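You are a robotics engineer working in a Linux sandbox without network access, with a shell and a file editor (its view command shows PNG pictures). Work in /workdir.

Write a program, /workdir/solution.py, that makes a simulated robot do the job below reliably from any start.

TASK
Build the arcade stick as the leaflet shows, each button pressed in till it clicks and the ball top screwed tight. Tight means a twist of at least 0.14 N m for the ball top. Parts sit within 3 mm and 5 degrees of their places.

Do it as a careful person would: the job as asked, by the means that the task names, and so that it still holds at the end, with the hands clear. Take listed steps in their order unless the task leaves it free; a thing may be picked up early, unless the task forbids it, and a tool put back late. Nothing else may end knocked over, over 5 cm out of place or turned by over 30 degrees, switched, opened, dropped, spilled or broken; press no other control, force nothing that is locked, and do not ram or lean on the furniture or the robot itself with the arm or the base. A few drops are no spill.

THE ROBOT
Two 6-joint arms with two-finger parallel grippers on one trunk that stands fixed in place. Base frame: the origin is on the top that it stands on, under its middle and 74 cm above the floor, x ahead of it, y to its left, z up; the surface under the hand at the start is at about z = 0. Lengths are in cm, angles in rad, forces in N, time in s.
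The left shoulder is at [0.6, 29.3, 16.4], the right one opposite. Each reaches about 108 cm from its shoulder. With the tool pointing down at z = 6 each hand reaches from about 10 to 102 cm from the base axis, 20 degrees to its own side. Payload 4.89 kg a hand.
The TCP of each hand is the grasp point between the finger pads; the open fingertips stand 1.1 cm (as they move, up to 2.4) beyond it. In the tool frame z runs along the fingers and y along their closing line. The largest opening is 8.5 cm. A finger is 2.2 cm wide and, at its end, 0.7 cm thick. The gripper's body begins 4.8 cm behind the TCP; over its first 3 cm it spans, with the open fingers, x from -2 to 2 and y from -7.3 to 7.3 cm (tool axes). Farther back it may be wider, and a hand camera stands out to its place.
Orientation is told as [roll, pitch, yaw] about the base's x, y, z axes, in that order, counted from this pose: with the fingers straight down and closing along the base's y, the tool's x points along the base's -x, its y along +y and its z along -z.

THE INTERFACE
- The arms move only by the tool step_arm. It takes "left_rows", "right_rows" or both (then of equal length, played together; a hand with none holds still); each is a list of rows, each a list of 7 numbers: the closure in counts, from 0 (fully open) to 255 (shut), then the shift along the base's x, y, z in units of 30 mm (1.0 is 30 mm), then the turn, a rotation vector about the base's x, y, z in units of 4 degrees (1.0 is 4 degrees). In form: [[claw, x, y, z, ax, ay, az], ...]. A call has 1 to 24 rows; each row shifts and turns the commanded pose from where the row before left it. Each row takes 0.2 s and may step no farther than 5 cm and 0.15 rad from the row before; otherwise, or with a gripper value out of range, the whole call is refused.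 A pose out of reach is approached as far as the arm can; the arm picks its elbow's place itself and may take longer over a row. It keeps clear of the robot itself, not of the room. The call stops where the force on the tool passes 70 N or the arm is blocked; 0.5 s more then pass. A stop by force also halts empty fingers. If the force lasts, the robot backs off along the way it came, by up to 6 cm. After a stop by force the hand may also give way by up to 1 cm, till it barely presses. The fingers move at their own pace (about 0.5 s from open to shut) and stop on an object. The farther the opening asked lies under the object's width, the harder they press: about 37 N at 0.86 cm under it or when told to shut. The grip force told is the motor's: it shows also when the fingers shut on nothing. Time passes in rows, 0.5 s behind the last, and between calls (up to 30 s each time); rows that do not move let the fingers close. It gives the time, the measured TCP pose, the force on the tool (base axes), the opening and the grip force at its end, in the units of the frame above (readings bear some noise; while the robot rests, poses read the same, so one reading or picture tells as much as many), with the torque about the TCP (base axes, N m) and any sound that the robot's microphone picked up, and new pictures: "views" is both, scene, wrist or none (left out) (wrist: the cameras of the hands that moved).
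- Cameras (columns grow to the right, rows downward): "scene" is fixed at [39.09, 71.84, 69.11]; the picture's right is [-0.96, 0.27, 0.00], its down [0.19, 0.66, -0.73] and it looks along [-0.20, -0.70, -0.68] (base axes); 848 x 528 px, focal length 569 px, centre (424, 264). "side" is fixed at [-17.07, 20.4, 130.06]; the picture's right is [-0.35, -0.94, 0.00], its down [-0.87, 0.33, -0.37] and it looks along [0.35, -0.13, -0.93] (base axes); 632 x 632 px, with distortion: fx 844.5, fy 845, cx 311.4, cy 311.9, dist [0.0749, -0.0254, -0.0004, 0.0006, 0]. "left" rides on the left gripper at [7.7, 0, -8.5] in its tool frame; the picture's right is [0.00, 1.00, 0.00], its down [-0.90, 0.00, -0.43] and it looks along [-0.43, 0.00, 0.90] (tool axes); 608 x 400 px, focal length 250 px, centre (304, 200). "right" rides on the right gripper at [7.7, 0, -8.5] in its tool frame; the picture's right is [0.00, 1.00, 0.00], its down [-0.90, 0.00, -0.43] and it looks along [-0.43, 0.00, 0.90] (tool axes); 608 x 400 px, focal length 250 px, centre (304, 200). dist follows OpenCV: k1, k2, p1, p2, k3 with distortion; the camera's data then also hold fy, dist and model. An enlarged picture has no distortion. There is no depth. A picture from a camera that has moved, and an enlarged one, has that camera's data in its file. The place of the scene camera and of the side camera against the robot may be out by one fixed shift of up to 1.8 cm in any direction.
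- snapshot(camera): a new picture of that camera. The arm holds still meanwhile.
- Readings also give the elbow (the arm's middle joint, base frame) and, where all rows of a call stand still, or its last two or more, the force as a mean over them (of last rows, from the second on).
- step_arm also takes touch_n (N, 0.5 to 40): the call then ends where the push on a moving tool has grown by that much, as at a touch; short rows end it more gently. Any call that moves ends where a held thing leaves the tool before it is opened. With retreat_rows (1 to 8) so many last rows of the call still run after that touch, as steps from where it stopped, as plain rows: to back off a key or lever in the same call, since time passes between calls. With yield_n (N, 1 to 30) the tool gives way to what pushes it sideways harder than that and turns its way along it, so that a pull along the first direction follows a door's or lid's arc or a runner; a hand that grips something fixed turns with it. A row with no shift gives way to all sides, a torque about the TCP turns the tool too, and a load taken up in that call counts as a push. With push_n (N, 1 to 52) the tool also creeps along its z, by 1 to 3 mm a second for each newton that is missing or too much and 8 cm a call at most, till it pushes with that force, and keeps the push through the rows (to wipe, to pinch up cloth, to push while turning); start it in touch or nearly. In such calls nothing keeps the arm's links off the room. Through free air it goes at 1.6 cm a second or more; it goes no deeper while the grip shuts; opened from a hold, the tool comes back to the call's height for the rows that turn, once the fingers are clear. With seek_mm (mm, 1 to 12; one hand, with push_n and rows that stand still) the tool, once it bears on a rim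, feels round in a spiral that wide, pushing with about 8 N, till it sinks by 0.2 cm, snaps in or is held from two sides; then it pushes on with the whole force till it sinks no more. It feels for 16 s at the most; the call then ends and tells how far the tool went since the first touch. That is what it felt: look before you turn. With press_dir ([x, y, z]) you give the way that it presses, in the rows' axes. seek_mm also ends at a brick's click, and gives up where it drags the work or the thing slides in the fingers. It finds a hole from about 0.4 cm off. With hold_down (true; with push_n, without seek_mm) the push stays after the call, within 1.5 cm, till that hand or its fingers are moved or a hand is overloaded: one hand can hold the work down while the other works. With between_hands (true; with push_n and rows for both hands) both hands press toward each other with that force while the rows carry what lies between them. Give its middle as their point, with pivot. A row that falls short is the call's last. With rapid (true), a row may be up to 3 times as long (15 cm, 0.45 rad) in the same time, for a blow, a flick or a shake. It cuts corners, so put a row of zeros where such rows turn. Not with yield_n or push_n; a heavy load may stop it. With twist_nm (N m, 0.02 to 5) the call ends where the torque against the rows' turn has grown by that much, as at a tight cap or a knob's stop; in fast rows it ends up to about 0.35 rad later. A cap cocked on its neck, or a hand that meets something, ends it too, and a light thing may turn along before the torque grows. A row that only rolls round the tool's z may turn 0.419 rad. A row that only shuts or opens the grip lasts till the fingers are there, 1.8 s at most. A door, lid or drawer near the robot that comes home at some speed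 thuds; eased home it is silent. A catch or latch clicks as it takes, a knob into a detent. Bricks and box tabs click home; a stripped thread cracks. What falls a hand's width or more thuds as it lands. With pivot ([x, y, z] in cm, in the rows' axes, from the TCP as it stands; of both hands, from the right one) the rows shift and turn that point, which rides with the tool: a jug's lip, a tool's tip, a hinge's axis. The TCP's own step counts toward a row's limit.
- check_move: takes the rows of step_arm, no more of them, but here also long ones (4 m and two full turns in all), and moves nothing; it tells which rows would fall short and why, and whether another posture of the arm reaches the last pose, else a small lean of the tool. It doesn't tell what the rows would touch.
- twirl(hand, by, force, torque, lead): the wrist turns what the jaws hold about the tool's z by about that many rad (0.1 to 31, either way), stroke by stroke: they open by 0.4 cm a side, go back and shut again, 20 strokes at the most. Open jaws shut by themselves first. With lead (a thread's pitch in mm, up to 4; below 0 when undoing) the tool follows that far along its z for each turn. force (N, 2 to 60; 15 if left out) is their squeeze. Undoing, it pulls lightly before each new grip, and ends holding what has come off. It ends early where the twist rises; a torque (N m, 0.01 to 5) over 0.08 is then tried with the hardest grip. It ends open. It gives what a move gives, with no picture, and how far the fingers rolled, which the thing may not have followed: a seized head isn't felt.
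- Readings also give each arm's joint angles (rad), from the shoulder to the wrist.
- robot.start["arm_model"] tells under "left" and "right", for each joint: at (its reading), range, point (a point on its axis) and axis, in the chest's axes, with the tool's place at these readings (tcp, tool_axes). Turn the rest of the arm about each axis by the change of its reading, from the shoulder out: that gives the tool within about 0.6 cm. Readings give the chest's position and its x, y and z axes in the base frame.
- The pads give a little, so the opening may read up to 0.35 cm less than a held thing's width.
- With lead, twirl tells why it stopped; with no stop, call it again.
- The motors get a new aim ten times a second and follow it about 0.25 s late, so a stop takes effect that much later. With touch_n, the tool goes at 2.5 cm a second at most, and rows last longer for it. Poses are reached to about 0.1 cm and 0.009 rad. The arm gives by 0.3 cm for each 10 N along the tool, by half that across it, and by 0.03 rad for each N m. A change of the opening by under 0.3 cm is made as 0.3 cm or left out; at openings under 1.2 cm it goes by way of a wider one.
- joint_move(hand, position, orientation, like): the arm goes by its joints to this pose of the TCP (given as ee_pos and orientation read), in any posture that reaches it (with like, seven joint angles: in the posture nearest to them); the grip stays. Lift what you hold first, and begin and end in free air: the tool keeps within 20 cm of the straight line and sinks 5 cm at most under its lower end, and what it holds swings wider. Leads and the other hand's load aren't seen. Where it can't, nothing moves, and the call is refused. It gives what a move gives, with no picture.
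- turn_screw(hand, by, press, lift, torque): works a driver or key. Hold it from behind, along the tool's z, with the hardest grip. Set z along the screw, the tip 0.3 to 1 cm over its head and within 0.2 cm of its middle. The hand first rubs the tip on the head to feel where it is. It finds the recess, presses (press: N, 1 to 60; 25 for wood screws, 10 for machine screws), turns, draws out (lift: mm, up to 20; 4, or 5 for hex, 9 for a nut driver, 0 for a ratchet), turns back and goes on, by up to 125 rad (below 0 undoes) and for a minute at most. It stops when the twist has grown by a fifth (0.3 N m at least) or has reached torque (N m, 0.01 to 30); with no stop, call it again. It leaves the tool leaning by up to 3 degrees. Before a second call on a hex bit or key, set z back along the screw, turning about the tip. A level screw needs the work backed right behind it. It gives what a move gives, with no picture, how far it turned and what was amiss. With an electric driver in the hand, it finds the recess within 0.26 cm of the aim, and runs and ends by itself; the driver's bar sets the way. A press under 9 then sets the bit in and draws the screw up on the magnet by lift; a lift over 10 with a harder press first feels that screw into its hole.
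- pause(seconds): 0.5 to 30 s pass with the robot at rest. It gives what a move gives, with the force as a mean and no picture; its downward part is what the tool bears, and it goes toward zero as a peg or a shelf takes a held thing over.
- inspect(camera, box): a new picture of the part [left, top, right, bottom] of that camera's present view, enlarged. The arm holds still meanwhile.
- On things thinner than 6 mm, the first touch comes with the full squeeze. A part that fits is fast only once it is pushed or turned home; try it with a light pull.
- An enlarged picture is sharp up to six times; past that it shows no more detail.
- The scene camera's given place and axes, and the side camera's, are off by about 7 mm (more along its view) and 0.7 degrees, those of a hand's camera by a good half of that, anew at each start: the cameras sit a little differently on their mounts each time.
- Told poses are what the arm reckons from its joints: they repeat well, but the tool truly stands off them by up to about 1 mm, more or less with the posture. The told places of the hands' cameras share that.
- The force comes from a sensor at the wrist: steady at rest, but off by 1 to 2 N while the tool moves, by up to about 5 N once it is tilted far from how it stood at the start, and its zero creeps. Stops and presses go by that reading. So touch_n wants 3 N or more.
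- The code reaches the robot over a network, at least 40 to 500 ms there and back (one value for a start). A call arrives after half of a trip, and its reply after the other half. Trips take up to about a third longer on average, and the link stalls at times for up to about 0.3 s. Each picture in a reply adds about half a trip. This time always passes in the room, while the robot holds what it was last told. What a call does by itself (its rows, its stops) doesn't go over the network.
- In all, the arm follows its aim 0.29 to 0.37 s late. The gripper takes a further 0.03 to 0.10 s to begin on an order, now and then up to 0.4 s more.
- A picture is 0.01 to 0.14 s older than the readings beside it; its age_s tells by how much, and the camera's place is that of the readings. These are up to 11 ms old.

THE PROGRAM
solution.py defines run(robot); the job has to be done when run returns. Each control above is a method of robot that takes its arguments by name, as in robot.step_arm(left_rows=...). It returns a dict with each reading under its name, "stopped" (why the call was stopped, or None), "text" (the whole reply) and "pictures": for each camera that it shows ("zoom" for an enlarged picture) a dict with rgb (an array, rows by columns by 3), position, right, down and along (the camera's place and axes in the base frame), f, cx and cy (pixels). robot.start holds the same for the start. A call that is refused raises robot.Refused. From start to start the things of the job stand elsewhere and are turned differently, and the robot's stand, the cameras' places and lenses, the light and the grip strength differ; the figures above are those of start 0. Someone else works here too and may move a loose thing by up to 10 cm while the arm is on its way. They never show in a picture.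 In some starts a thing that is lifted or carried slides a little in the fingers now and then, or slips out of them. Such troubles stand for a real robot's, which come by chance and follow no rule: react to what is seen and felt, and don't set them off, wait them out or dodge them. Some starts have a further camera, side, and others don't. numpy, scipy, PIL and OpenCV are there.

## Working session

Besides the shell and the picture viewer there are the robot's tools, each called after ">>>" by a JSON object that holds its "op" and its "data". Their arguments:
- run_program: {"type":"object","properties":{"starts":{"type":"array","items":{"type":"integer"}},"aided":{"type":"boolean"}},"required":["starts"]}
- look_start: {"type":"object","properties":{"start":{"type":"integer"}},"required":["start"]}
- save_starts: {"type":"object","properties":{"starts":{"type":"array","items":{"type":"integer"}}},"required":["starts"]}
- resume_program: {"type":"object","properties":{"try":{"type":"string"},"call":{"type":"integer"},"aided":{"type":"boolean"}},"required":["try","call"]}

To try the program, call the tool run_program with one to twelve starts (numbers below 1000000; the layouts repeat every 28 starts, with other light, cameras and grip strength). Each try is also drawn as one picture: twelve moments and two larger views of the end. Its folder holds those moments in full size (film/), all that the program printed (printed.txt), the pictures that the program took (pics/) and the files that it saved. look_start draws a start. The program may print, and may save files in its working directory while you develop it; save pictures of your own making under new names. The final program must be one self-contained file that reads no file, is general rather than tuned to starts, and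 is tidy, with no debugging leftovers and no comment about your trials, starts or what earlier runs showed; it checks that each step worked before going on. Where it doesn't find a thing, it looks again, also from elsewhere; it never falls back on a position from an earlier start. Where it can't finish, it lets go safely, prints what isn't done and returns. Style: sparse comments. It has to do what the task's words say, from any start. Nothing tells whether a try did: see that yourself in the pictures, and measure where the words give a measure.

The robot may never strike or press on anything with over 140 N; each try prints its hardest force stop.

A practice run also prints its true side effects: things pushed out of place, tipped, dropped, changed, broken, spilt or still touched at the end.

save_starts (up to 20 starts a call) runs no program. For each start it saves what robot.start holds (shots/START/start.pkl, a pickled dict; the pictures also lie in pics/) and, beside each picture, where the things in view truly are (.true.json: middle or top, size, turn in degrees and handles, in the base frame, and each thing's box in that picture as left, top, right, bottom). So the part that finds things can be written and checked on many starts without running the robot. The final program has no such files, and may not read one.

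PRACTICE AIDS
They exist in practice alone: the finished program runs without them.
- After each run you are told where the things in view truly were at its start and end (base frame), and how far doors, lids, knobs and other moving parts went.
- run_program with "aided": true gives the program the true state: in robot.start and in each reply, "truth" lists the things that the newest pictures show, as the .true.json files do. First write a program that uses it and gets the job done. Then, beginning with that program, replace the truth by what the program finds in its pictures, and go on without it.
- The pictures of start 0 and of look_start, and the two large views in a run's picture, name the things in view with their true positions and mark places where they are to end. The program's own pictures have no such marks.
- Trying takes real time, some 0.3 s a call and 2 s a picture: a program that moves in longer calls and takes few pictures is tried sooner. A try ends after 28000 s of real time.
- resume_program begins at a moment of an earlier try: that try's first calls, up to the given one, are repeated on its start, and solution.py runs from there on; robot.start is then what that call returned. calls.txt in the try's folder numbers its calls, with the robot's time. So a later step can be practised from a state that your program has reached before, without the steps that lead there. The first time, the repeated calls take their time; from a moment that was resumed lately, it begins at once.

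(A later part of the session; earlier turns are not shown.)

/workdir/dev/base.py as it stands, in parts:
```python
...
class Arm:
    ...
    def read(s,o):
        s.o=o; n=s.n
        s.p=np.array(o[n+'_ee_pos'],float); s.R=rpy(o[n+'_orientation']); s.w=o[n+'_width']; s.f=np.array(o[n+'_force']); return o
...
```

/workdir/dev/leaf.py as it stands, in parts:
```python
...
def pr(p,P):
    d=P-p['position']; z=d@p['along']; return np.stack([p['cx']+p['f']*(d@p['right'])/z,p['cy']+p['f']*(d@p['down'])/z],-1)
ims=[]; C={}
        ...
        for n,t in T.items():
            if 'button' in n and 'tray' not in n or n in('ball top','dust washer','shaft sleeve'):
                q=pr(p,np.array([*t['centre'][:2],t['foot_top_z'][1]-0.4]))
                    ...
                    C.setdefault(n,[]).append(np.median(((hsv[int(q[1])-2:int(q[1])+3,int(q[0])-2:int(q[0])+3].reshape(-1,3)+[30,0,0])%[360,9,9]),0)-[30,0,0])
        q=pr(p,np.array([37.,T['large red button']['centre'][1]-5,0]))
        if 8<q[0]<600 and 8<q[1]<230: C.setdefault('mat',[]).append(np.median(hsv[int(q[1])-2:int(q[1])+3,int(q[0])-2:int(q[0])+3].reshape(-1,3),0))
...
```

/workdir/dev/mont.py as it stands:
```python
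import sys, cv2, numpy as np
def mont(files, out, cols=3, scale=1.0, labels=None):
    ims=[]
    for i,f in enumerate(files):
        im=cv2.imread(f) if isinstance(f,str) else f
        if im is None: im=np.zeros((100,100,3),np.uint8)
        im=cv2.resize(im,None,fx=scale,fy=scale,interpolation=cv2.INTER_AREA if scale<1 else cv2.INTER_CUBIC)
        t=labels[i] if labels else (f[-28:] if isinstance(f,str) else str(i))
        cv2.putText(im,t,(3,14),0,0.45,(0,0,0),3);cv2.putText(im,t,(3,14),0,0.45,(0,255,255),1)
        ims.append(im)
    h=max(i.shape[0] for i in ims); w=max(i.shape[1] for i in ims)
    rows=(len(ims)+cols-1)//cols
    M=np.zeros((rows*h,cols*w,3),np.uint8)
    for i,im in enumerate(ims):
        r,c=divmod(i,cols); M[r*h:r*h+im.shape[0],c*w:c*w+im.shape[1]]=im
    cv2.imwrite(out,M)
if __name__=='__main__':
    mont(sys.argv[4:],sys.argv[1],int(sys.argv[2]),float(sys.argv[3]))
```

View /workdir/view/a.png

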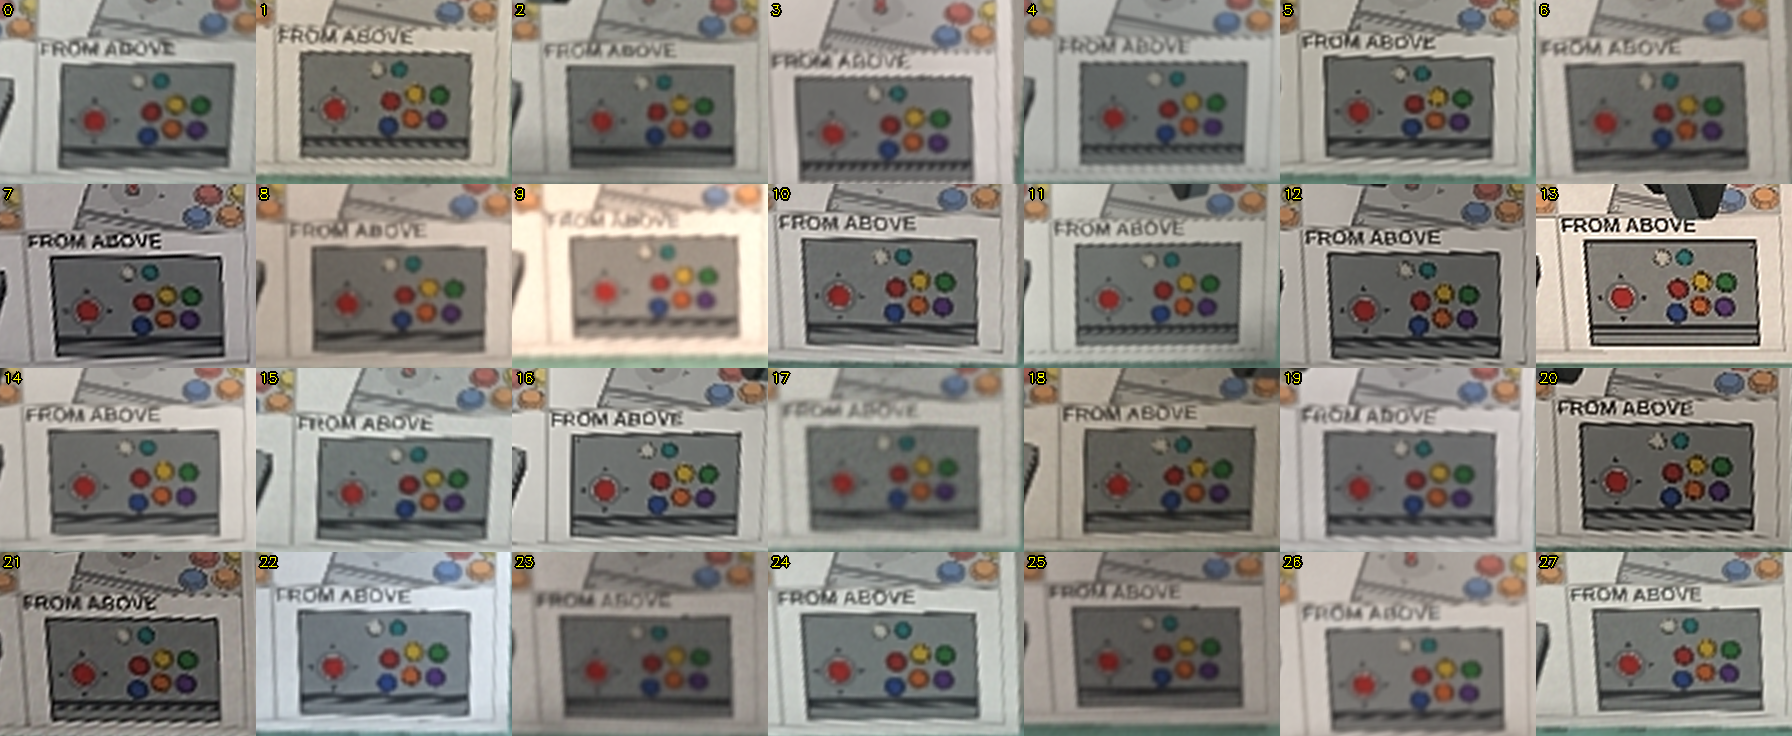

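```bash
cd /workdir; cat > dev/v1.py <<'E'
"""Builds the arcade stick: eight buttons, then the shaft sleeve, the dust washer and the ball top.

Lengths are in cm. Things are found by fitting their edges in the hand cameras' pictures.
"""
from dataclasses import dataclass

import cv2
import numpy as np
from scipy.optimize import least_squares
from scipy.spatial.transform import Rotation

UP = np.array([0.0, 0.0, 1.0])
TOOL_DOWN = np.diag([-1.0, 1.0, -1.0])
PANEL_Z = 5.2
TRAY_Z = 0.4
SHAFT_TOP = 8.6
SHAFT = (-7.8, -0.6)
SEAT_Z = 3.0


@dataclass(frozen=True)
class Shape:
    """A turned part: drums (radius, bottom, top) and rings (radius, height) above its foot."""
    drums: tuple
    rings: tuple
    height: float
    width: float
    tips_at: float
    round: bool = False


LARGE = Shape(((1.45, 0.0, 2.2), (1.6, 2.2, 2.45), (1.18, 2.45, 2.9)), ((1.5, 2.55),), 3.1, 3.2, 1.9)
SMALL = Shape(((1.15, 0.0, 2.2), (1.3, 2.2, 2.45), (0.88, 2.45, 2.9)), ((1.2, 2.55),), 3.1, 2.6, 1.9)
SLEEVE = Shape(((0.63, 0.0, 2.4),), ((0.5, 2.4),), 2.4, 1.26, 1.1)
WASHER = Shape(((1.9, 0.0, 0.2),), ((0.72, 0.2),), 0.2, 3.8, -0.3)
BALL = Shape((), (), 3.3, 3.4, 0.7, True)


@dataclass(frozen=True)
class Part:
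    name: str
    shape: Shape
    place: tuple
    hue: float = None


# The leaflet's order, and each part's place on the panel (x away from the lever, y toward the label).
PARTS = (
    Part("small white button", SMALL, (-1.4, 5.8)),
    Part("small teal button", SMALL, (2.0, 5.8), 184),
    Part("large red button", LARGE, (0.8, 0.8), 2),
    Part("large yellow button", LARGE, (4.4, 2.0), 51),
    Part("large green button", LARGE, (8.1, 1.8), 130),
    Part("large blue button", LARGE, (0.4, -3.1), 221),
    Part("large orange button", LARGE, (4.0, -1.9), 26),
    Part("large purple button", LARGE, (7.7, -2.1), 271),
    Part("shaft sleeve", SLEEVE, SHAFT),
    Part("dust washer", WASHER, SHAFT),
    Part("ball top", BALL, SHAFT, 2),
)
BUTTONS = PARTS[:8]


# ---------------------------------------------------------------- geometry

def turn(vector):
    return Rotation.from_rotvec(vector).as_matrix()


def yawed(angle):
    return turn([0.0, 0.0, angle])


def unit(vector):
    return vector / np.maximum(np.linalg.norm(vector, axis=-1, keepdims=True), 1e-9)


def at(point, z):
    return np.array([point[0], point[1], z], float)


def wrapped(angle):
    return (angle + np.pi) % (2 * np.pi) - np.pi


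def tip_reach(opening):
    """How far the fingertips stand beyond the TCP."""
    return float(np.interp(opening, [0, 1.2, 2.2, 3.2, 4.2, 5.2, 6.5, 8.5],
                           [2.4, 2.43, 2.4, 2.34, 2.22, 2.05, 1.77, 1.07]))


@dataclass
class Pose:
    origin: np.ndarray
    axes: np.ndarray

    def out(self, local):
        return self.origin + np.asarray(local, float) @ self.axes.T

    def into(self, world):
        return (np.asarray(world, float) - self.origin) @ self.axes

    def times(self, other):
        return Pose(self.out(other.origin), self.axes @ other.axes)

    def relative(self, other):
        return Pose(self.into(other.origin), self.axes.T @ other.axes)

    @property
    def tilt(self):
        return float(np.arccos(np.clip(self.axes[2, 2], -1, 1)))

    @property
    def yaw(self):
        return float(np.arctan2(self.axes[1, 0], self.axes[0, 0]))


def standing(point, z):
    return Pose(at(point, z), np.eye(3))


def circle(centre, radius, spacing):
    angle = np.linspace(0, 2 * np.pi, max(12, int(2 * np.pi * radius / spacing)), endpoint=False)
    radial = np.stack([np.cos(angle), np.sin(angle), 0 * angle], 1)
    return np.asarray(centre, float) + radius * radial, np.cross(UP, radial)


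def line(start, end, spacing):
    start, end = np.asarray(start, float), np.asarray(end, float)
    count = max(1, int(np.linalg.norm(end - start) / spacing))
    points = start + np.outer((np.arange(count) + 0.5) / count, end - start)
    return points, np.tile(unit(end - start), (count, 1))


def joined(edges):
    return np.concatenate([e[0] for e in edges]), np.concatenate([e[1] for e in edges])


def behind(shape, points, eye, margin):
    """Which points the part hides from the eye; all in the part's frame."""
    ray = eye - points
    if shape.round:
        start = points - (shape.height - shape.width / 2) * UP
        t = np.clip(-(start * ray).sum(1) / (ray * ray).sum(1), 0, 1)
        return np.linalg.norm(start + t[:, None] * ray, axis=1) < shape.width / 2 + margin
    rise = np.where(np.abs(ray[:, 2]) < 1e-6, 1e-6, ray[:, 2])
    nearest = -(points[:, :2] * ray[:, :2]).sum(1) / np.maximum((ray[:, :2] ** 2).sum(1), 1e-9)
    hidden = np.zeros(len(points), bool)
    for radius, bottom, top in shape.drums:
        ends = (np.array([[bottom - margin], [top + margin]]) - points[:, 2]) / rise
        enter, leave = np.maximum(ends.min(0), 0), ends.max(0)
        t = np.clip(nearest, enter, leave)
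        gap = np.linalg.norm(points[:, :2] + t[:, None] * ray[:, :2], axis=1)
        hidden |= (enter < leave) & (gap < radius + margin)
    return hidden


def part_edges(shape, pose, eye, spacing=0.1):
    """Points and tangents on the edges of a part that the eye sees."""
    eye = pose.into(eye)
    spacing *= min(1.0, shape.width / 2.5)
    if shape.round:
        radius = shape.width / 2
        centre = (shape.height - radius) * UP
        sight, sine = unit(eye - centre), radius / np.linalg.norm(eye - centre)
        across = unit(np.cross(sight, [0.3, 1.0, 0.1]))
        frame = np.stack([across, np.cross(sight, across), sight])
        points, tangents = circle(radius * sine * UP, radius * np.sqrt(1 - sine ** 2), spacing)
        return pose.out(centre + points @ frame), tangents @ frame @ pose.axes.T
    edges = [circle(z * UP, radius, spacing) for radius, z in shape.rings]
    bearing, distance = np.arctan2(eye[1], eye[0]), np.hypot(eye[0], eye[1])
    for radius, bottom, top in shape.drums:
        edges += [circle(z * UP, radius, spacing) for z in (bottom, top)]
        if distance > radius * 1.2:
            for side in (-1, 1):
                angle = bearing + side * np.arccos(radius / distance)
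                rim = radius * np.array([np.cos(angle), np.sin(angle)])
                edges.append(line(at(rim, bottom), at(rim, top), spacing * 1.5))
    points, tangents = joined(edges)
    seen = ~behind(shape, points, eye, -0.006)
    return pose.out(points[seen]), tangents[seen] @ pose.axes.T


def panel_edges(filled, spacing):
    """The panel's print, rim and open holes, in the case's frame (z = 0 on the panel)."""
    edges = [circle(at(b.place, 0), b.shape.width / 2 - 0.07, spacing) for b in BUTTONS if b not in filled]
    centre = at(SHAFT, 0)
    edges.append(circle(centre, 2.7, spacing * 1.5))
    for quarter in range(4):
        corners = centre + np.array([[3.05, -0.53, 0], [3.92, 0, 0], [3.05, 0.53, 0]]) @ yawed(quarter * np.pi / 2)
        for start, end in zip(corners, np.roll(corners, 1, 0)):
            edges.append(line(0.88 * start + 0.12 * end, 0.12 * start + 0.88 * end, spacing * 0.7))
    for y in (-4.9, -5.85, -8.15, 8.15):
        edges.append(line([-12, y, 0], [12, y, 0], spacing * 4))
    for x in (-12.65, 12.65):
        edges.append(line([x, -4.5, 0], [x, 7.5, 0], spacing * 4))
    return joined(edges)


# ---------------------------------------------------------------- pictures

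def edge_field(image, blur, floor):
    """The edges' normals as doubled angles, with a length near 1 on a clear edge; and their strength."""
    smooth = cv2.GaussianBlur(np.sqrt(image.astype(np.float32) / 255 + 0.02), (0, 0), blur)
    gx, gy = (cv2.Sobel(smooth, cv2.CV_32F, dx, 1 - dx, scale=blur / 8) for dx in (1, 0))
    strength = (gx * gx + gy * gy).sum(2)
    field = np.dstack([(gx * gx - gy * gy).sum(2), 2 * (gx * gy).sum(2)])
    return field / (strength + floor ** 2)[..., None], np.sqrt(strength)


def sample(image, pixels):
    flat = pixels.astype(np.float32).reshape(len(pixels), -1, 2)
    values = cv2.remap(image, flat[..., 0], flat[..., 1], cv2.INTER_LINEAR)
    return values.reshape(pixels.shape[:-1] + image.shape[2:])


def doubled(normals):
    return np.stack([normals[:, 0] ** 2 - normals[:, 1] ** 2, 2 * normals[:, 0] * normals[:, 1]], 1)


class View:
    """A hand camera's picture, with the camera's place put right by its mount error."""

    def __init__(self, picture, mount, tool, opening):
        self.rgb = picture["rgb"]
        self.f = float(picture["f"])
        self.centre = np.array([picture["cx"], picture["cy"]], float) - 0.5
        axes = np.stack([picture["right"], picture["down"], picture["along"]], 1)
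        self.told = Pose(np.array(picture["position"], float), Rotation.from_matrix(axes).as_matrix())
        self.tool, self.opening = tool, opening
        self.covers = []
        self.fields = {}
        self.remount(mount)

    def remount(self, mount):
        self.camera = self.told.times(Pose(mount[:3], turn(mount[3:])))
        self.eye = self.camera.origin

    def project(self, points):
        local = self.camera.into(points)
        return self.centre + self.f * local[..., :2] / np.maximum(local[..., 2:], 0.5)

    def on_plane(self, pixels, z):
        flat = (np.asarray(pixels, float) - self.centre) / self.f
        rays = np.concatenate([flat, np.ones(flat.shape[:-1] + (1,))], -1) @ self.camera.axes.T
        return self.eye + rays * (z - self.eye[2]) / np.minimum(rays[..., 2:], -1e-3)

    def scale(self, point):
        """Pixels a centimetre at that point."""
        return self.f / max(self.camera.into(point)[2], 3.0)

    def field(self, blur):
        if blur not in self.fields:
            self.fields[blur] = edge_field(self.rgb, blur, 0.012)
        return self.fields[blur]

    def sees(self, points, covers=True):
        """Which points lie in the picture and not behind the hand or what it holds."""
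        pixels = self.project(points)
        seen = ((pixels > 3) & (pixels < np.array(self.rgb.shape[1::-1]) - 4)).all(1)
        local = self.tool.into(points)
        ray = self.tool.into(self.eye) - local
        ray[np.abs(ray) < 1e-6] = 1e-6
        half, tip = self.opening / 2, tip_reach(self.opening)
        boxes = [((-3.8, -4.0, -14), (3.8, 4.0, -7.0))]
        for side in (-1, 1):
            for depth, inner, outer, back, front in ((1.22, half + 0.03, half + 0.9, tip - 4, tip + 0.12),
                                                     (0.95, half + 0.5, half + 1.7, tip - 5, tip - 0.8),
                                                     (2.1, half - 0.1, half + 2.6, tip - 7, tip - 3.5),
                                                     (2.1, 1.0, half + 4.5, -9, tip - 6.0)):
                low, high = sorted((side * inner, side * outer))
                boxes.append(((-depth, low, back), (depth, high, front)))
        for low, high in boxes:
            a, b = (low - local) / ray, (high - local) / ray
            seen &= np.maximum(np.minimum(a, b).max(1), 0) > np.maximum(a, b).min(1)
        for shape, pose in self.covers if covers else ():
            seen &= ~behind(shape, pose.into(points), pose.into(self.eye), 0.1)
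        return seen

    def outline(self, points, tangents, covers=True):
        """The seen points, their pixels and their normals in the picture."""
        seen = self.sees(points, covers)
        points = points[seen]
        pixels = self.project(points)
        along = unit(self.project(points + 0.02 * tangents[seen]) - pixels)
        return points, pixels, np.stack([-along[:, 1], along[:, 0]], 1)

    def find_edges(self, pixels, normals, reach):
        """For each pixel, the offset along its normal to the best edge within reach, and a weight."""
        blur = 1.0 if reach < 7 else 2.0
        field, strength = self.field(blur)
        steps = np.arange(-reach - blur, reach + blur + 0.01, blur / 2)
        track = pixels[:, None] + steps[:, None] * normals[:, None]
        agree = np.clip((sample(field, track) * doubled(normals)[:, None]).sum(2), 0, 1)
        power = sample(strength, track)
        peak = (power[:, 1:-1] >= power[:, :-2]) & (power[:, 1:-1] > power[:, 2:])
        merit = peak * (agree ** 3 * power ** 0.3 * np.exp(-(steps / reach) ** 2))[:, 1:-1]
        rows, best = np.arange(len(pixels)), merit.argmax(1) + 1
        before, here, after = (power[rows, best + k] for k in (-1, 0, 1))
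        shift = np.clip((after - before) / np.maximum(2 * (2 * here - before - after), 1e-9), -0.5, 0.5)
        weight = (merit[rows, best - 1] > 0) * np.clip(agree[rows, best] * 1.6 - 0.5, 0, 1)
        return steps[best] + shift * blur / 2, weight

    def best_shift(self, pixels, normals, reach):
        """The shift of a whole outline, within reach, that lays it best on the picture's edges."""
        blur = 1.0 if reach < 16 else 2.0
        grid = np.arange(-reach, reach + 0.01, max(blur, reach / 20))
        shifts = np.stack(np.meshgrid(grid, grid), -1).reshape(-1, 2)
        keep = slice(None, None, max(1, len(pixels) // 120))
        values = sample(self.field(blur)[0], pixels[keep, None] + shifts)
        return shifts[(values * doubled(normals[keep])[:, None]).sum((0, 2)).argmax()]


@dataclass
class Fit:
    pose: Pose
    quality: float = 0.0
    count: int = 0
    matches: tuple = None


def fit_edges(view, model, pose, slack, search=0.0, frame=None, covers=True):
    """Moves a pose until the model's edges lie on the picture's.

    slack says how freely it may shift along and turn about the frame's axes.
    """
    frame = np.eye(3) if frame is None else frame
    slack = np.maximum(slack, 1e-5)
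    moved = np.zeros(6)
    fit = Fit(pose)
    for stage, reach in enumerate(([search] if search else []) + [0.2, 0.12, 0.08, 0.05, 0.05, 0.0]):
        points, pixels, normals = view.outline(*model(fit.pose), covers)
        if len(points) < 15:
            return Fit(pose)
        scale = view.scale(points.mean(0))
        if search and stage == 0:
            offsets, weight = normals @ view.best_shift(pixels, normals, reach * scale), np.ones(len(points))
        else:
            offsets, weight = view.find_edges(pixels, normals, max(2.0, (reach or 0.05) * scale))
        if not reach:
            close = weight * (np.abs(offsets) < max(0.9, 0.03 * scale))
            matches = fit.pose.into(points), pixels + offsets[:, None] * normals, normals, close
            return Fit(fit.pose, float(close.mean()), len(points), matches)
        arms = points - fit.pose.origin
        motions = [np.tile(axis, (len(points), 1)) for axis in frame.T] + [np.cross(axis, arms) for axis in frame.T]
        slopes = np.stack([((view.project(points + 1e-3 * m) - pixels) * normals).sum(1) / 1e-3 for m in motions], 1)
        noise, step = max(0.5, 0.25 * reach * scale), np.zeros(6)
        for round_ in range(5):
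            trust = weight / (1 + ((offsets - slopes @ step) / (noise * max(1, 3 - round_))) ** 2)
            weighted = slopes.T * trust * min(1.0, 30 / len(points)) / noise ** 2
            step = np.linalg.solve(weighted @ slopes + np.diag(slack ** -2), weighted @ offsets - moved / slack ** 2)
        moved += step
        fit = Fit(Pose(fit.pose.origin + frame @ step[:3], turn(frame @ step[3:]) @ fit.pose.axes))


def fit_part(view, shape, pose, slack, search=0.0, frame=None):
    return fit_edges(view, lambda p: part_edges(shape, p, view.eye), pose, slack, search, frame, covers=False)
E
cat > dev/tools.py <<'E'
import sys, json, glob, pickle, os; sys.path.insert(0,'/workdir/dev')
from mont import mont
np.set_printoptions(precision=3,suppress=True,linewidth=170)
CAMT=Pose(np.array([7.7,0,-8.5]),np.stack([[0,1,0],[-0.903,0,-0.43],[-0.43,0,0.903]],1))
def mkview(pic,mount=np.zeros(6),opening=8.5):
    if isinstance(pic,str):
        if pic.endswith('.pkl'): pic=pickle.load(open(pic,'rb'))
        else:
            j=json.load(open(pic[:-4]+'.json')); j['rgb']=cv2.imread(pic)[...,::-1].copy(); pic=j
    v=View(pic,mount,None,opening)
    A=v.told.axes@CAMT.axes.T
    v.tool=Pose(v.told.origin-A@CAMT.origin,A)
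    return v
def draw(view,edges=None,fit=None,sc=1.0,im=None,col=(0,0,255)):
    if im is None:
        im=cv2.resize(view.rgb[...,::-1],None,fx=sc,fy=sc,interpolation=cv2.INTER_CUBIC); im=(255*(im/255.)**0.75).astype(np.uint8)
    if edges is not None:
        for u in view.outline(*edges,False)[1]: cv2.circle(im,tuple(np.round((u+.5)*sc-.5).astype(int).tolist()),1,col,-1)
    if fit is not None and fit.matches is not None:
        for u,w in zip(view.project(fit.pose.out(fit.matches[0])),fit.matches[3]): cv2.circle(im,tuple(np.round((u+.5)*sc-.5).astype(int).tolist()),1,(0,255,0) if w>0.4 else (255,0,255),-1)
    return im
def truths(s):
    T={}
    for f in glob.glob(f'/workdir/shots/{s}/pics/*.true.json'):
        for t in json.load(open(f))['things']: T[t['name']]=t
    return T
E
cat > dev/shape.py <<'E'
exec(open('dev/v1.py').read()); exec(open('dev/tools.py').read())
from scipy.optimize import minimize
cal=pickle.load(open('dev/cal0.pkl','rb'))
def fitshape(make,p0,views,foots,iters=8):
    p=np.array(p0,float); foots=[np.array(f,float) for f in foots]
    for it in range(iters):
        sh=make(p); rows=[];rhs=[];wts=[]
        for k,(v,f) in enumerate(zip(views,foots)):
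            fit=fit_part(v,sh,standing(f,f[2]),[.5,.5,1e-4,0,0,0],0.4 if it==0 else 0); foots[k]=fit.pose.origin
            P,uv,n=v.outline(*part_edges(sh,fit.pose,v.eye),False); off,w=v.find_edges(uv,n,8 if it<3 else 4)
            loc=P-foots[k]; J=np.zeros((len(P),len(p)+2*len(views)))
            def circ(s): return np.array([(r,z) for r,a,b in s.drums for z in (a,b)]+list(s.rings))
            C=circ(sh); rz=np.c_[np.hypot(loc[:,0],loc[:,1]),loc[:,2]]
            d=np.abs(rz[:,None,0]-C[:,0])*50+np.abs(rz[:,None,1]-C[:,1]); idx=d.argmin(1); on=d.min(1)<1e-4
            for i in range(len(p)):
                q=p.copy(); q[i]+=1e-3; dC=(circ(make(q))-C)[idx]
                dP=np.c_[unit(loc[:,:2])*dC[:,:1],dC[:,1]*on]
                J[:,i]=((v.project(P+dP)-uv)*n).sum(1)/1e-3
            for i in range(2): J[:,len(p)+2*k+i]=((v.project(P+np.eye(3)[i]*1e-3)-uv)*n).sum(1)/1e-3
            rows.append(J); rhs.append(off); wts.append(w/(1+(off/(3 if it<3 else 1.2))**2))
        J=np.concatenate(rows); r=np.concatenate(rhs); w=np.concatenate(wts)
        d=np.linalg.solve((J.T*w)@J+np.eye(J.shape[1])*100,(J.T*w)@r); p+=d[:len(p)]
    print(p,np.array(foots))
    ims=[]
    for v,f in zip(views,foots):
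        fit=fit_part(v,make(p),standing(f,f[2]),[.5,.5,1e-4,0,0,0]); ims.append(draw(v,fit=fit)); print(round(fit.quality,2),end=' ')
    print()
    return ims
btn=lambda p:Shape(((p[0],p[1],p[2]),(p[3],p[2],p[4]),(p[5],p[4],p[6])),((p[7],p[8]),),3.1,3.2,1.9)
if __name__=='__main__':
    V=[mkview(f'runs/005_start0/large{k}.pkl',cal) for k in range(3)]+[mkview('runs/006_start0/s0.pkl',cal,4.37),mkview('runs/006_start0/s1.pkl',cal,3.24)]
    ims=fitshape(btn,[1.45,0,2.2,1.6,2.45,1.18,2.9,1.5,2.55],V,[(25.4,-13.5,.4)]*5)
    V=[mkview('runs/004_start0/side_small_white_button.pkl',cal),mkview('runs/003_start0/small_white_button.pkl',cal)]
    ims+=fitshape(btn,[1.15,0,2.2,1.3,2.45,.88,2.9,1.2,2.55],V,[(31,30,.4)]*2)
    V=[mkview('runs/004_start0/side_shaft_sleeve.pkl',cal),mkview('runs/003_start0/shaft_sleeve.pkl',cal)]
    ims+=fitshape(lambda p:Shape(((p[0],0,p[1]),),((p[2],p[1]),),2.4,1.3,1),[.63,2.4,.5],V,[(28.7,40.6,.4)]*2)
    V=[mkview('runs/004_start0/side_dust_washer.pkl',cal),mkview('runs/003_start0/dust_washer.pkl',cal)]
    ims+=fitshape(lambda p:Shape(((p[0],0,p[1]),),((p[2],p[1]),),2.4,3.8,1),[1.9,.2,.72],V,[(25,32.8,1.6)]*2)
    v=mkview('runs/003_start0/ball_top.pkl',cal); f=fit_part(v,BALL,standing((25,27.6),.7),[.5,.5,.5,0,0,0],0.4); print(f.pose.origin,f.quality); ims.append(draw(v,fit=f))
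    mont(ims,'view/a.png',3)
E
python3 dev/shape.py
```

```text
[1.45  0.092 2.062 1.57  2.492 1.244 2.839 1.57  2.5  ] [[ 25.42  -13.431   0.4  ]
 [ 25.408 -13.548   0.4  ]
 [ 25.426 -13.451   0.4  ]
 [ 25.418 -13.454   0.4  ]
 [ 25.437 -13.399   0.4  ]]
0.84 0.73 0.86 0.79 0.69 
[1.152 0.027 2.069 1.274 2.536 0.962 2.914 1.273 2.54 ] [[31.018 30.093  0.4  ]
 [31.024 30.068  0.4  ]]
0.76 0.76 
[0.633 2.432 0.494] [[28.704 40.678  0.4  ]
 [28.71  40.672  0.4  ]]
0.94 0.93 
[1.887 0.    0.729] [[25.095 32.897  1.6  ]
 [25.11  32.913  1.6  ]]
1.0 1.0 
[24.841 27.664  1.007] 0.8607771628824823
```

View /workdir/view/a.png

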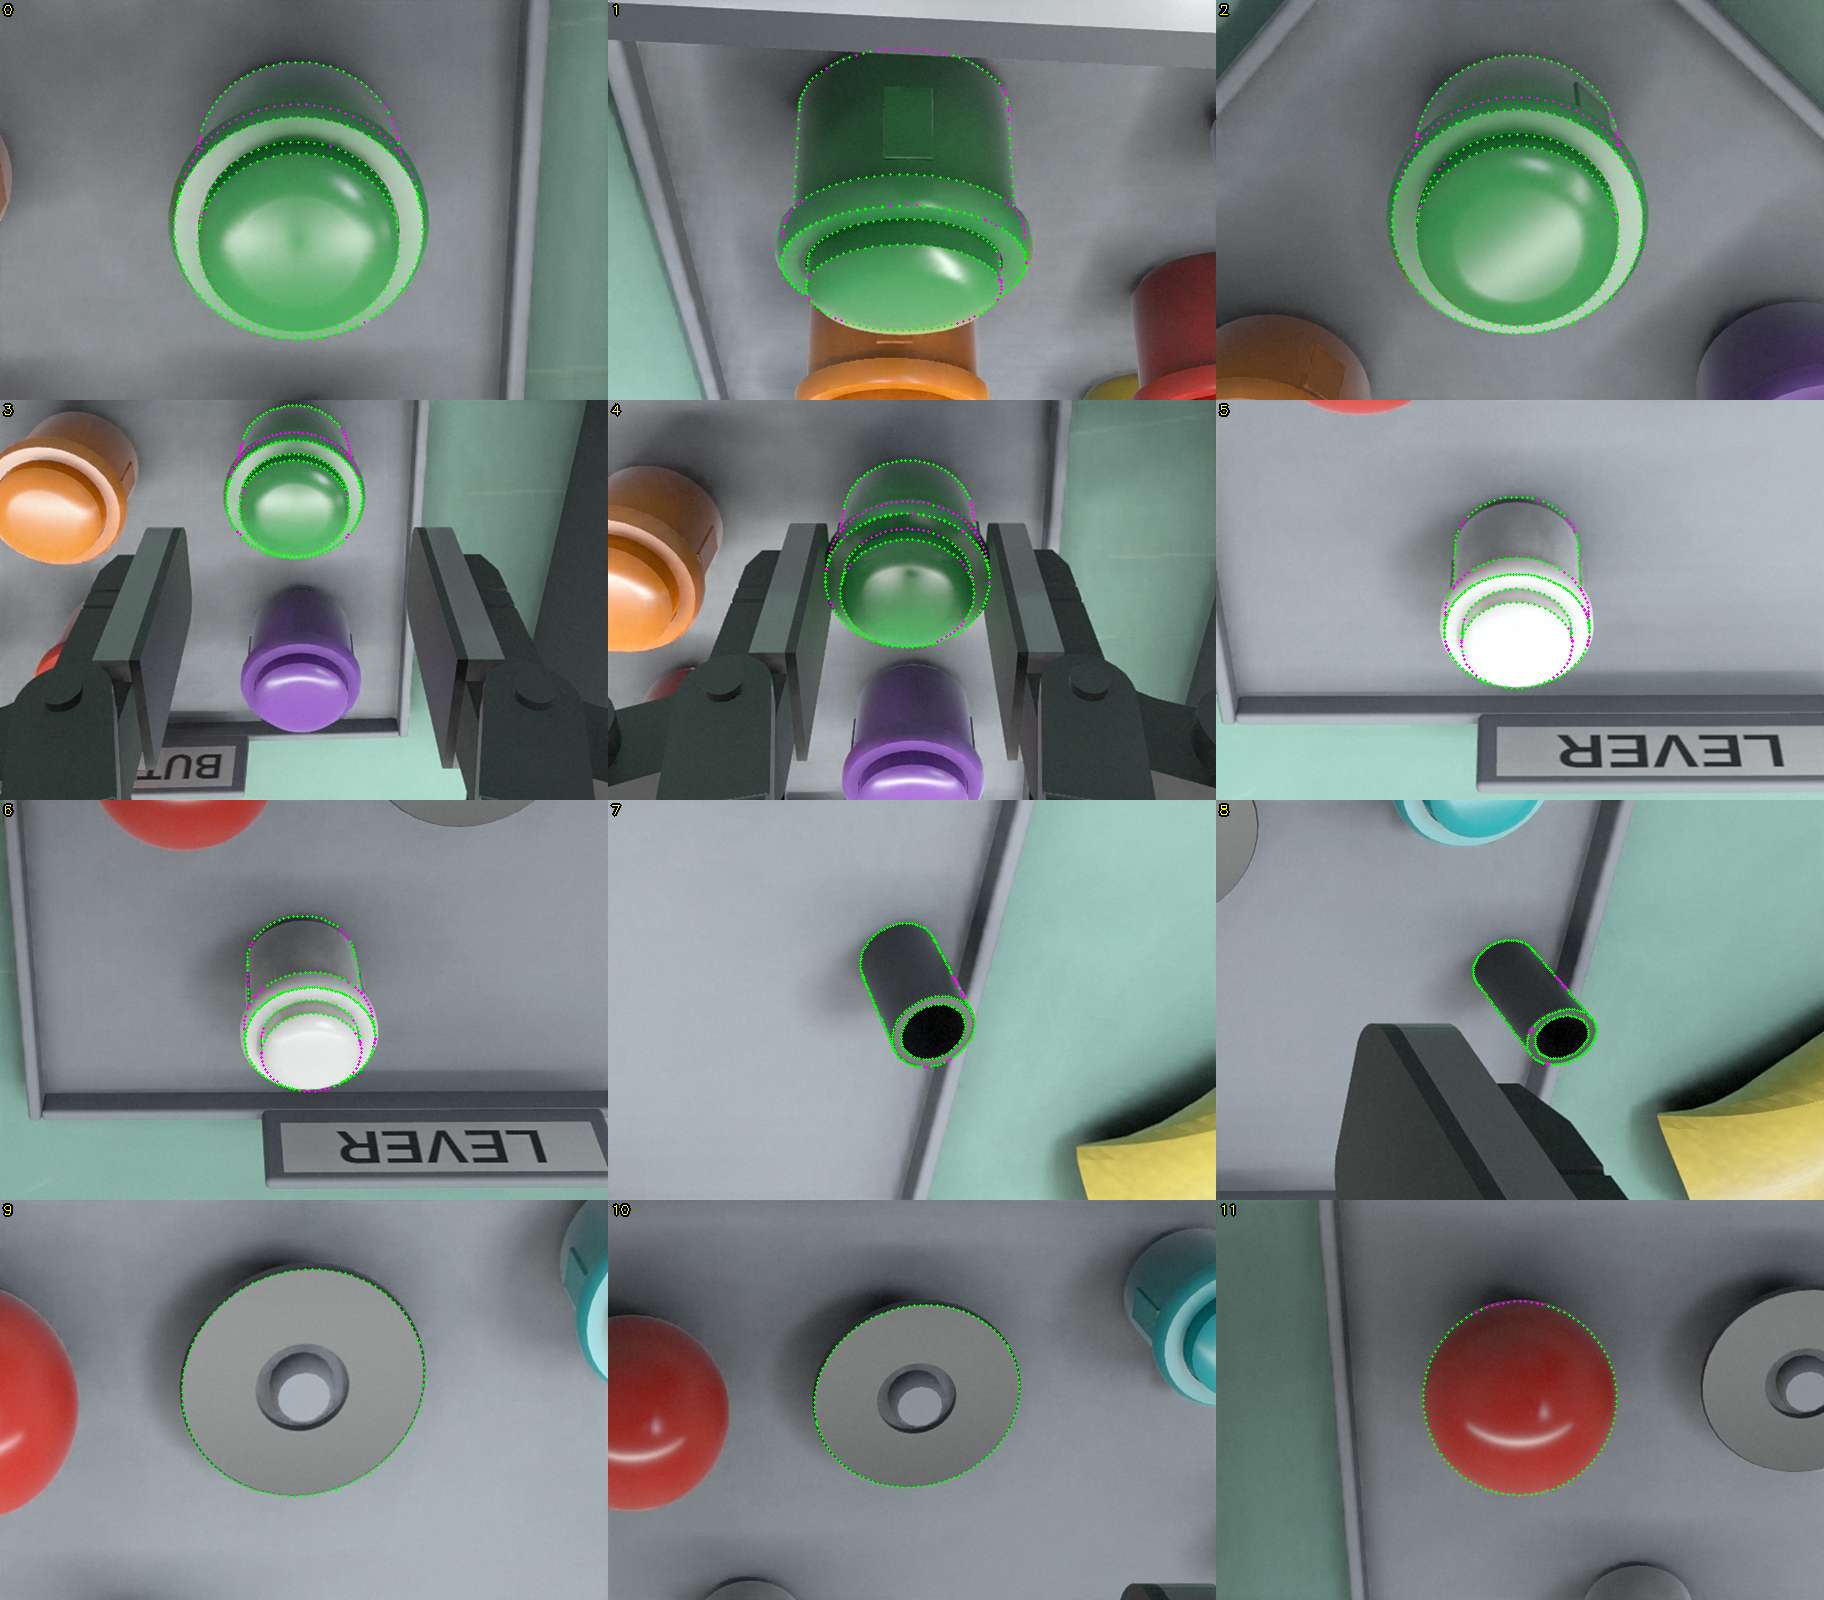

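```bash
cd /workdir; python3 - <<'E'
s=open('dev/v1.py').read()
a=s.index('@dataclass(frozen=True)\nclass Shape'); b=s.index('@dataclass(frozen=True)\nclass Part')
s=s[:a]+'''@dataclass(frozen=True)
class Shape:
    """A turned part, measured up from its foot. Without drums it is a ball."""
    width: float
    height: float
    tips_at: float      # where the fingertips go when it is gripped
    drums: tuple = ()   # (radius, bottom, top), the body first
    rings: tuple = ()   # (radius, height) of the edges that show


def button_shape(radius):
    body, rim, cap = radius - 0.18, radius - 0.06, radius - 0.385
    return Shape(2 * radius, 3.1, 1.85, ((body, 0.06, 2.2), (rim, 2.2, 2.5), (cap, 2.5, 2.86)),
                 ((body, 0.06), (radius, 2.2), (rim, 2.5), (cap, 2.5), (cap, 2.86)))


LARGE = button_shape(1.63)
SMALL = button_shape(1.33)
SLEEVE = Shape(1.27, 2.4, 1.1, ((0.635, 0.0, 2.4),), ((0.635, 0.0), (0.635, 2.4), (0.495, 2.4)))
WASHER = Shape(3.8, 0.2, -0.3, ((1.9, 0.0, 0.2),), ((1.9, 0.0), (1.9, 0.2), (0.73, 0.2)))
BALL = Shape(3.48, 3.34, 0.7)


'''+s[b:]
s=s.replace('if shape.round:','if shape is BALL:')
a=s.index('    bearing, distance = np.arctan2(eye[1]'); b=s.index('    points, tangents = joined(edges)\n    seen')
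s=s[:a]+'''    radius, bottom, top = shape.drums[0]
    bearing, distance = np.arctan2(eye[1], eye[0]), np.hypot(eye[0], eye[1])
    for side in (-1, 1) if distance > radius * 1.2 else ():
        angle = bearing + side * np.arccos(radius / distance)
        rim = radius * np.array([np.cos(angle), np.sin(angle)])
        edges.append(line(at(rim, bottom), at(rim, top), spacing))
'''+s[b:]
s=s.replace("b.shape.width / 2 - 0.07","b.shape.width / 2 - 0.1")
open('dev/v1.py','w').write(s)
s=open('dev/shape.py').read()
s=s.replace("np.array([(r,z) for r,a,b in s.drums for z in (a,b)]+list(s.rings))","np.array(s.rings)")
s=s[:s.index('btn=lambda')]+'''
btn=lambda p:Shape(3.2,3.1,1.9,((p[0],p[1],p[3]),(p[4],p[3],p[5]),(p[6],p[5],p[7])),((p[0],p[1]),(p[2],p[3]),(p[4],p[5]),(p[6],p[5]),(p[6],p[7])))
if __name__=='__main__':
    V=[mkview(f'runs/005_start0/large{k}.pkl',cal) for k in range(3)]+[mkview('runs/006_start0/s0.pkl',cal,4.37),mkview('runs/006_start0/s1.pkl',cal,3.24)]
    ims=fitshape(btn,[1.45,0.06,1.63,2.2,1.57,2.5,1.245,2.86],V,[(25.4,-13.5,.4)]*5)
    for v in V:
        f=fit_part(v,LARGE,standing((25.4,-13.5),.4),[.5,.5,.5,0,0,0],0.4); print(f.pose.origin,round(f.quality,2))
    V=[mkview('runs/004_start0/side_small_white_button.pkl',cal),mkview('runs/003_start0/small_white_button.pkl',cal)]
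    ims+=fitshape(btn,[1.15,0.06,1.33,2.2,1.27,2.5,.945,2.86],V,[(31,30,.4)]*2)
    for v in V:
        f=fit_part(v,SMALL,standing((31,30),.4),[.5,.5,.5,0,0,0],0.4); print(f.pose.origin,round(f.quality,2))
    for sh,n,p in [(SLEEVE,'shaft_sleeve',(28.7,40.6,.4)),(WASHER,'dust_washer',(25,32.8,1.6)),(BALL,'ball_top',(25,27.6,.7))]:
        for v in [mkview(f'runs/004_start0/side_{n}.pkl',cal),mkview(f'runs/003_start0/{n}.pkl',cal)]:
            for sz in (0,.5):
                f=fit_part(v,sh,standing(p,p[2]),[.5,.5,sz,0,0,0],0.4); print(n,f.pose.origin,round(f.quality,2),end='  ')
            print()
'''
open('dev/shape.py','w').write(s)
E
python3 dev/shape.py
```

```text
[1.459 0.103 1.65  2.107 1.571 2.478 1.245 2.825] [[ 25.436 -13.431   0.4  ]
 [ 25.413 -13.609   0.4  ]
 [ 25.437 -13.463   0.4  ]
 [ 25.439 -13.454   0.4  ]
 [ 25.46  -13.398   0.4  ]]
0.88 0.77 0.89 0.82 0.72 
[ 25.427 -13.431   0.391] 0.8
[ 25.412 -13.598   0.375] 0.64
[ 25.438 -13.464   0.369] 0.84
[ 25.44  -13.454   0.364] 0.76
[ 25.445 -13.398   0.398] 0.65
[1.154 0.023 1.364 2.199 1.272 2.531 0.964 2.91 ] [[31.023 30.091  0.4  ]
 [31.027 30.068  0.4  ]]
0.77 0.76 
[30.873 30.098  0.608] 0.72
[30.821 30.041  0.659] 0.77
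shaft_sleeve [28.72  40.688  0.4  ] 0.93  shaft_sleeve [28.638 40.638  0.538] 0.94  
shaft_sleeve [28.725 40.685  0.4  ] 0.92  shaft_sleeve [28.676 40.642  0.47 ] 0.93  
dust_washer [24.996 32.867  1.6  ] 0.84  dust_washer [25.155 32.915  1.264] 0.95  
dust_washer [25.009 32.868  1.6  ] 0.88  dust_washer [25.143 32.933  1.324] 0.94  
ball_top [24.994 27.691  0.7  ] 0.91  ball_top [25.079 27.714  0.562] 0.85  
ball_top [24.982 27.659  0.7  ] 0.88  ball_top [25.081 27.655  0.552] 0.87  
```

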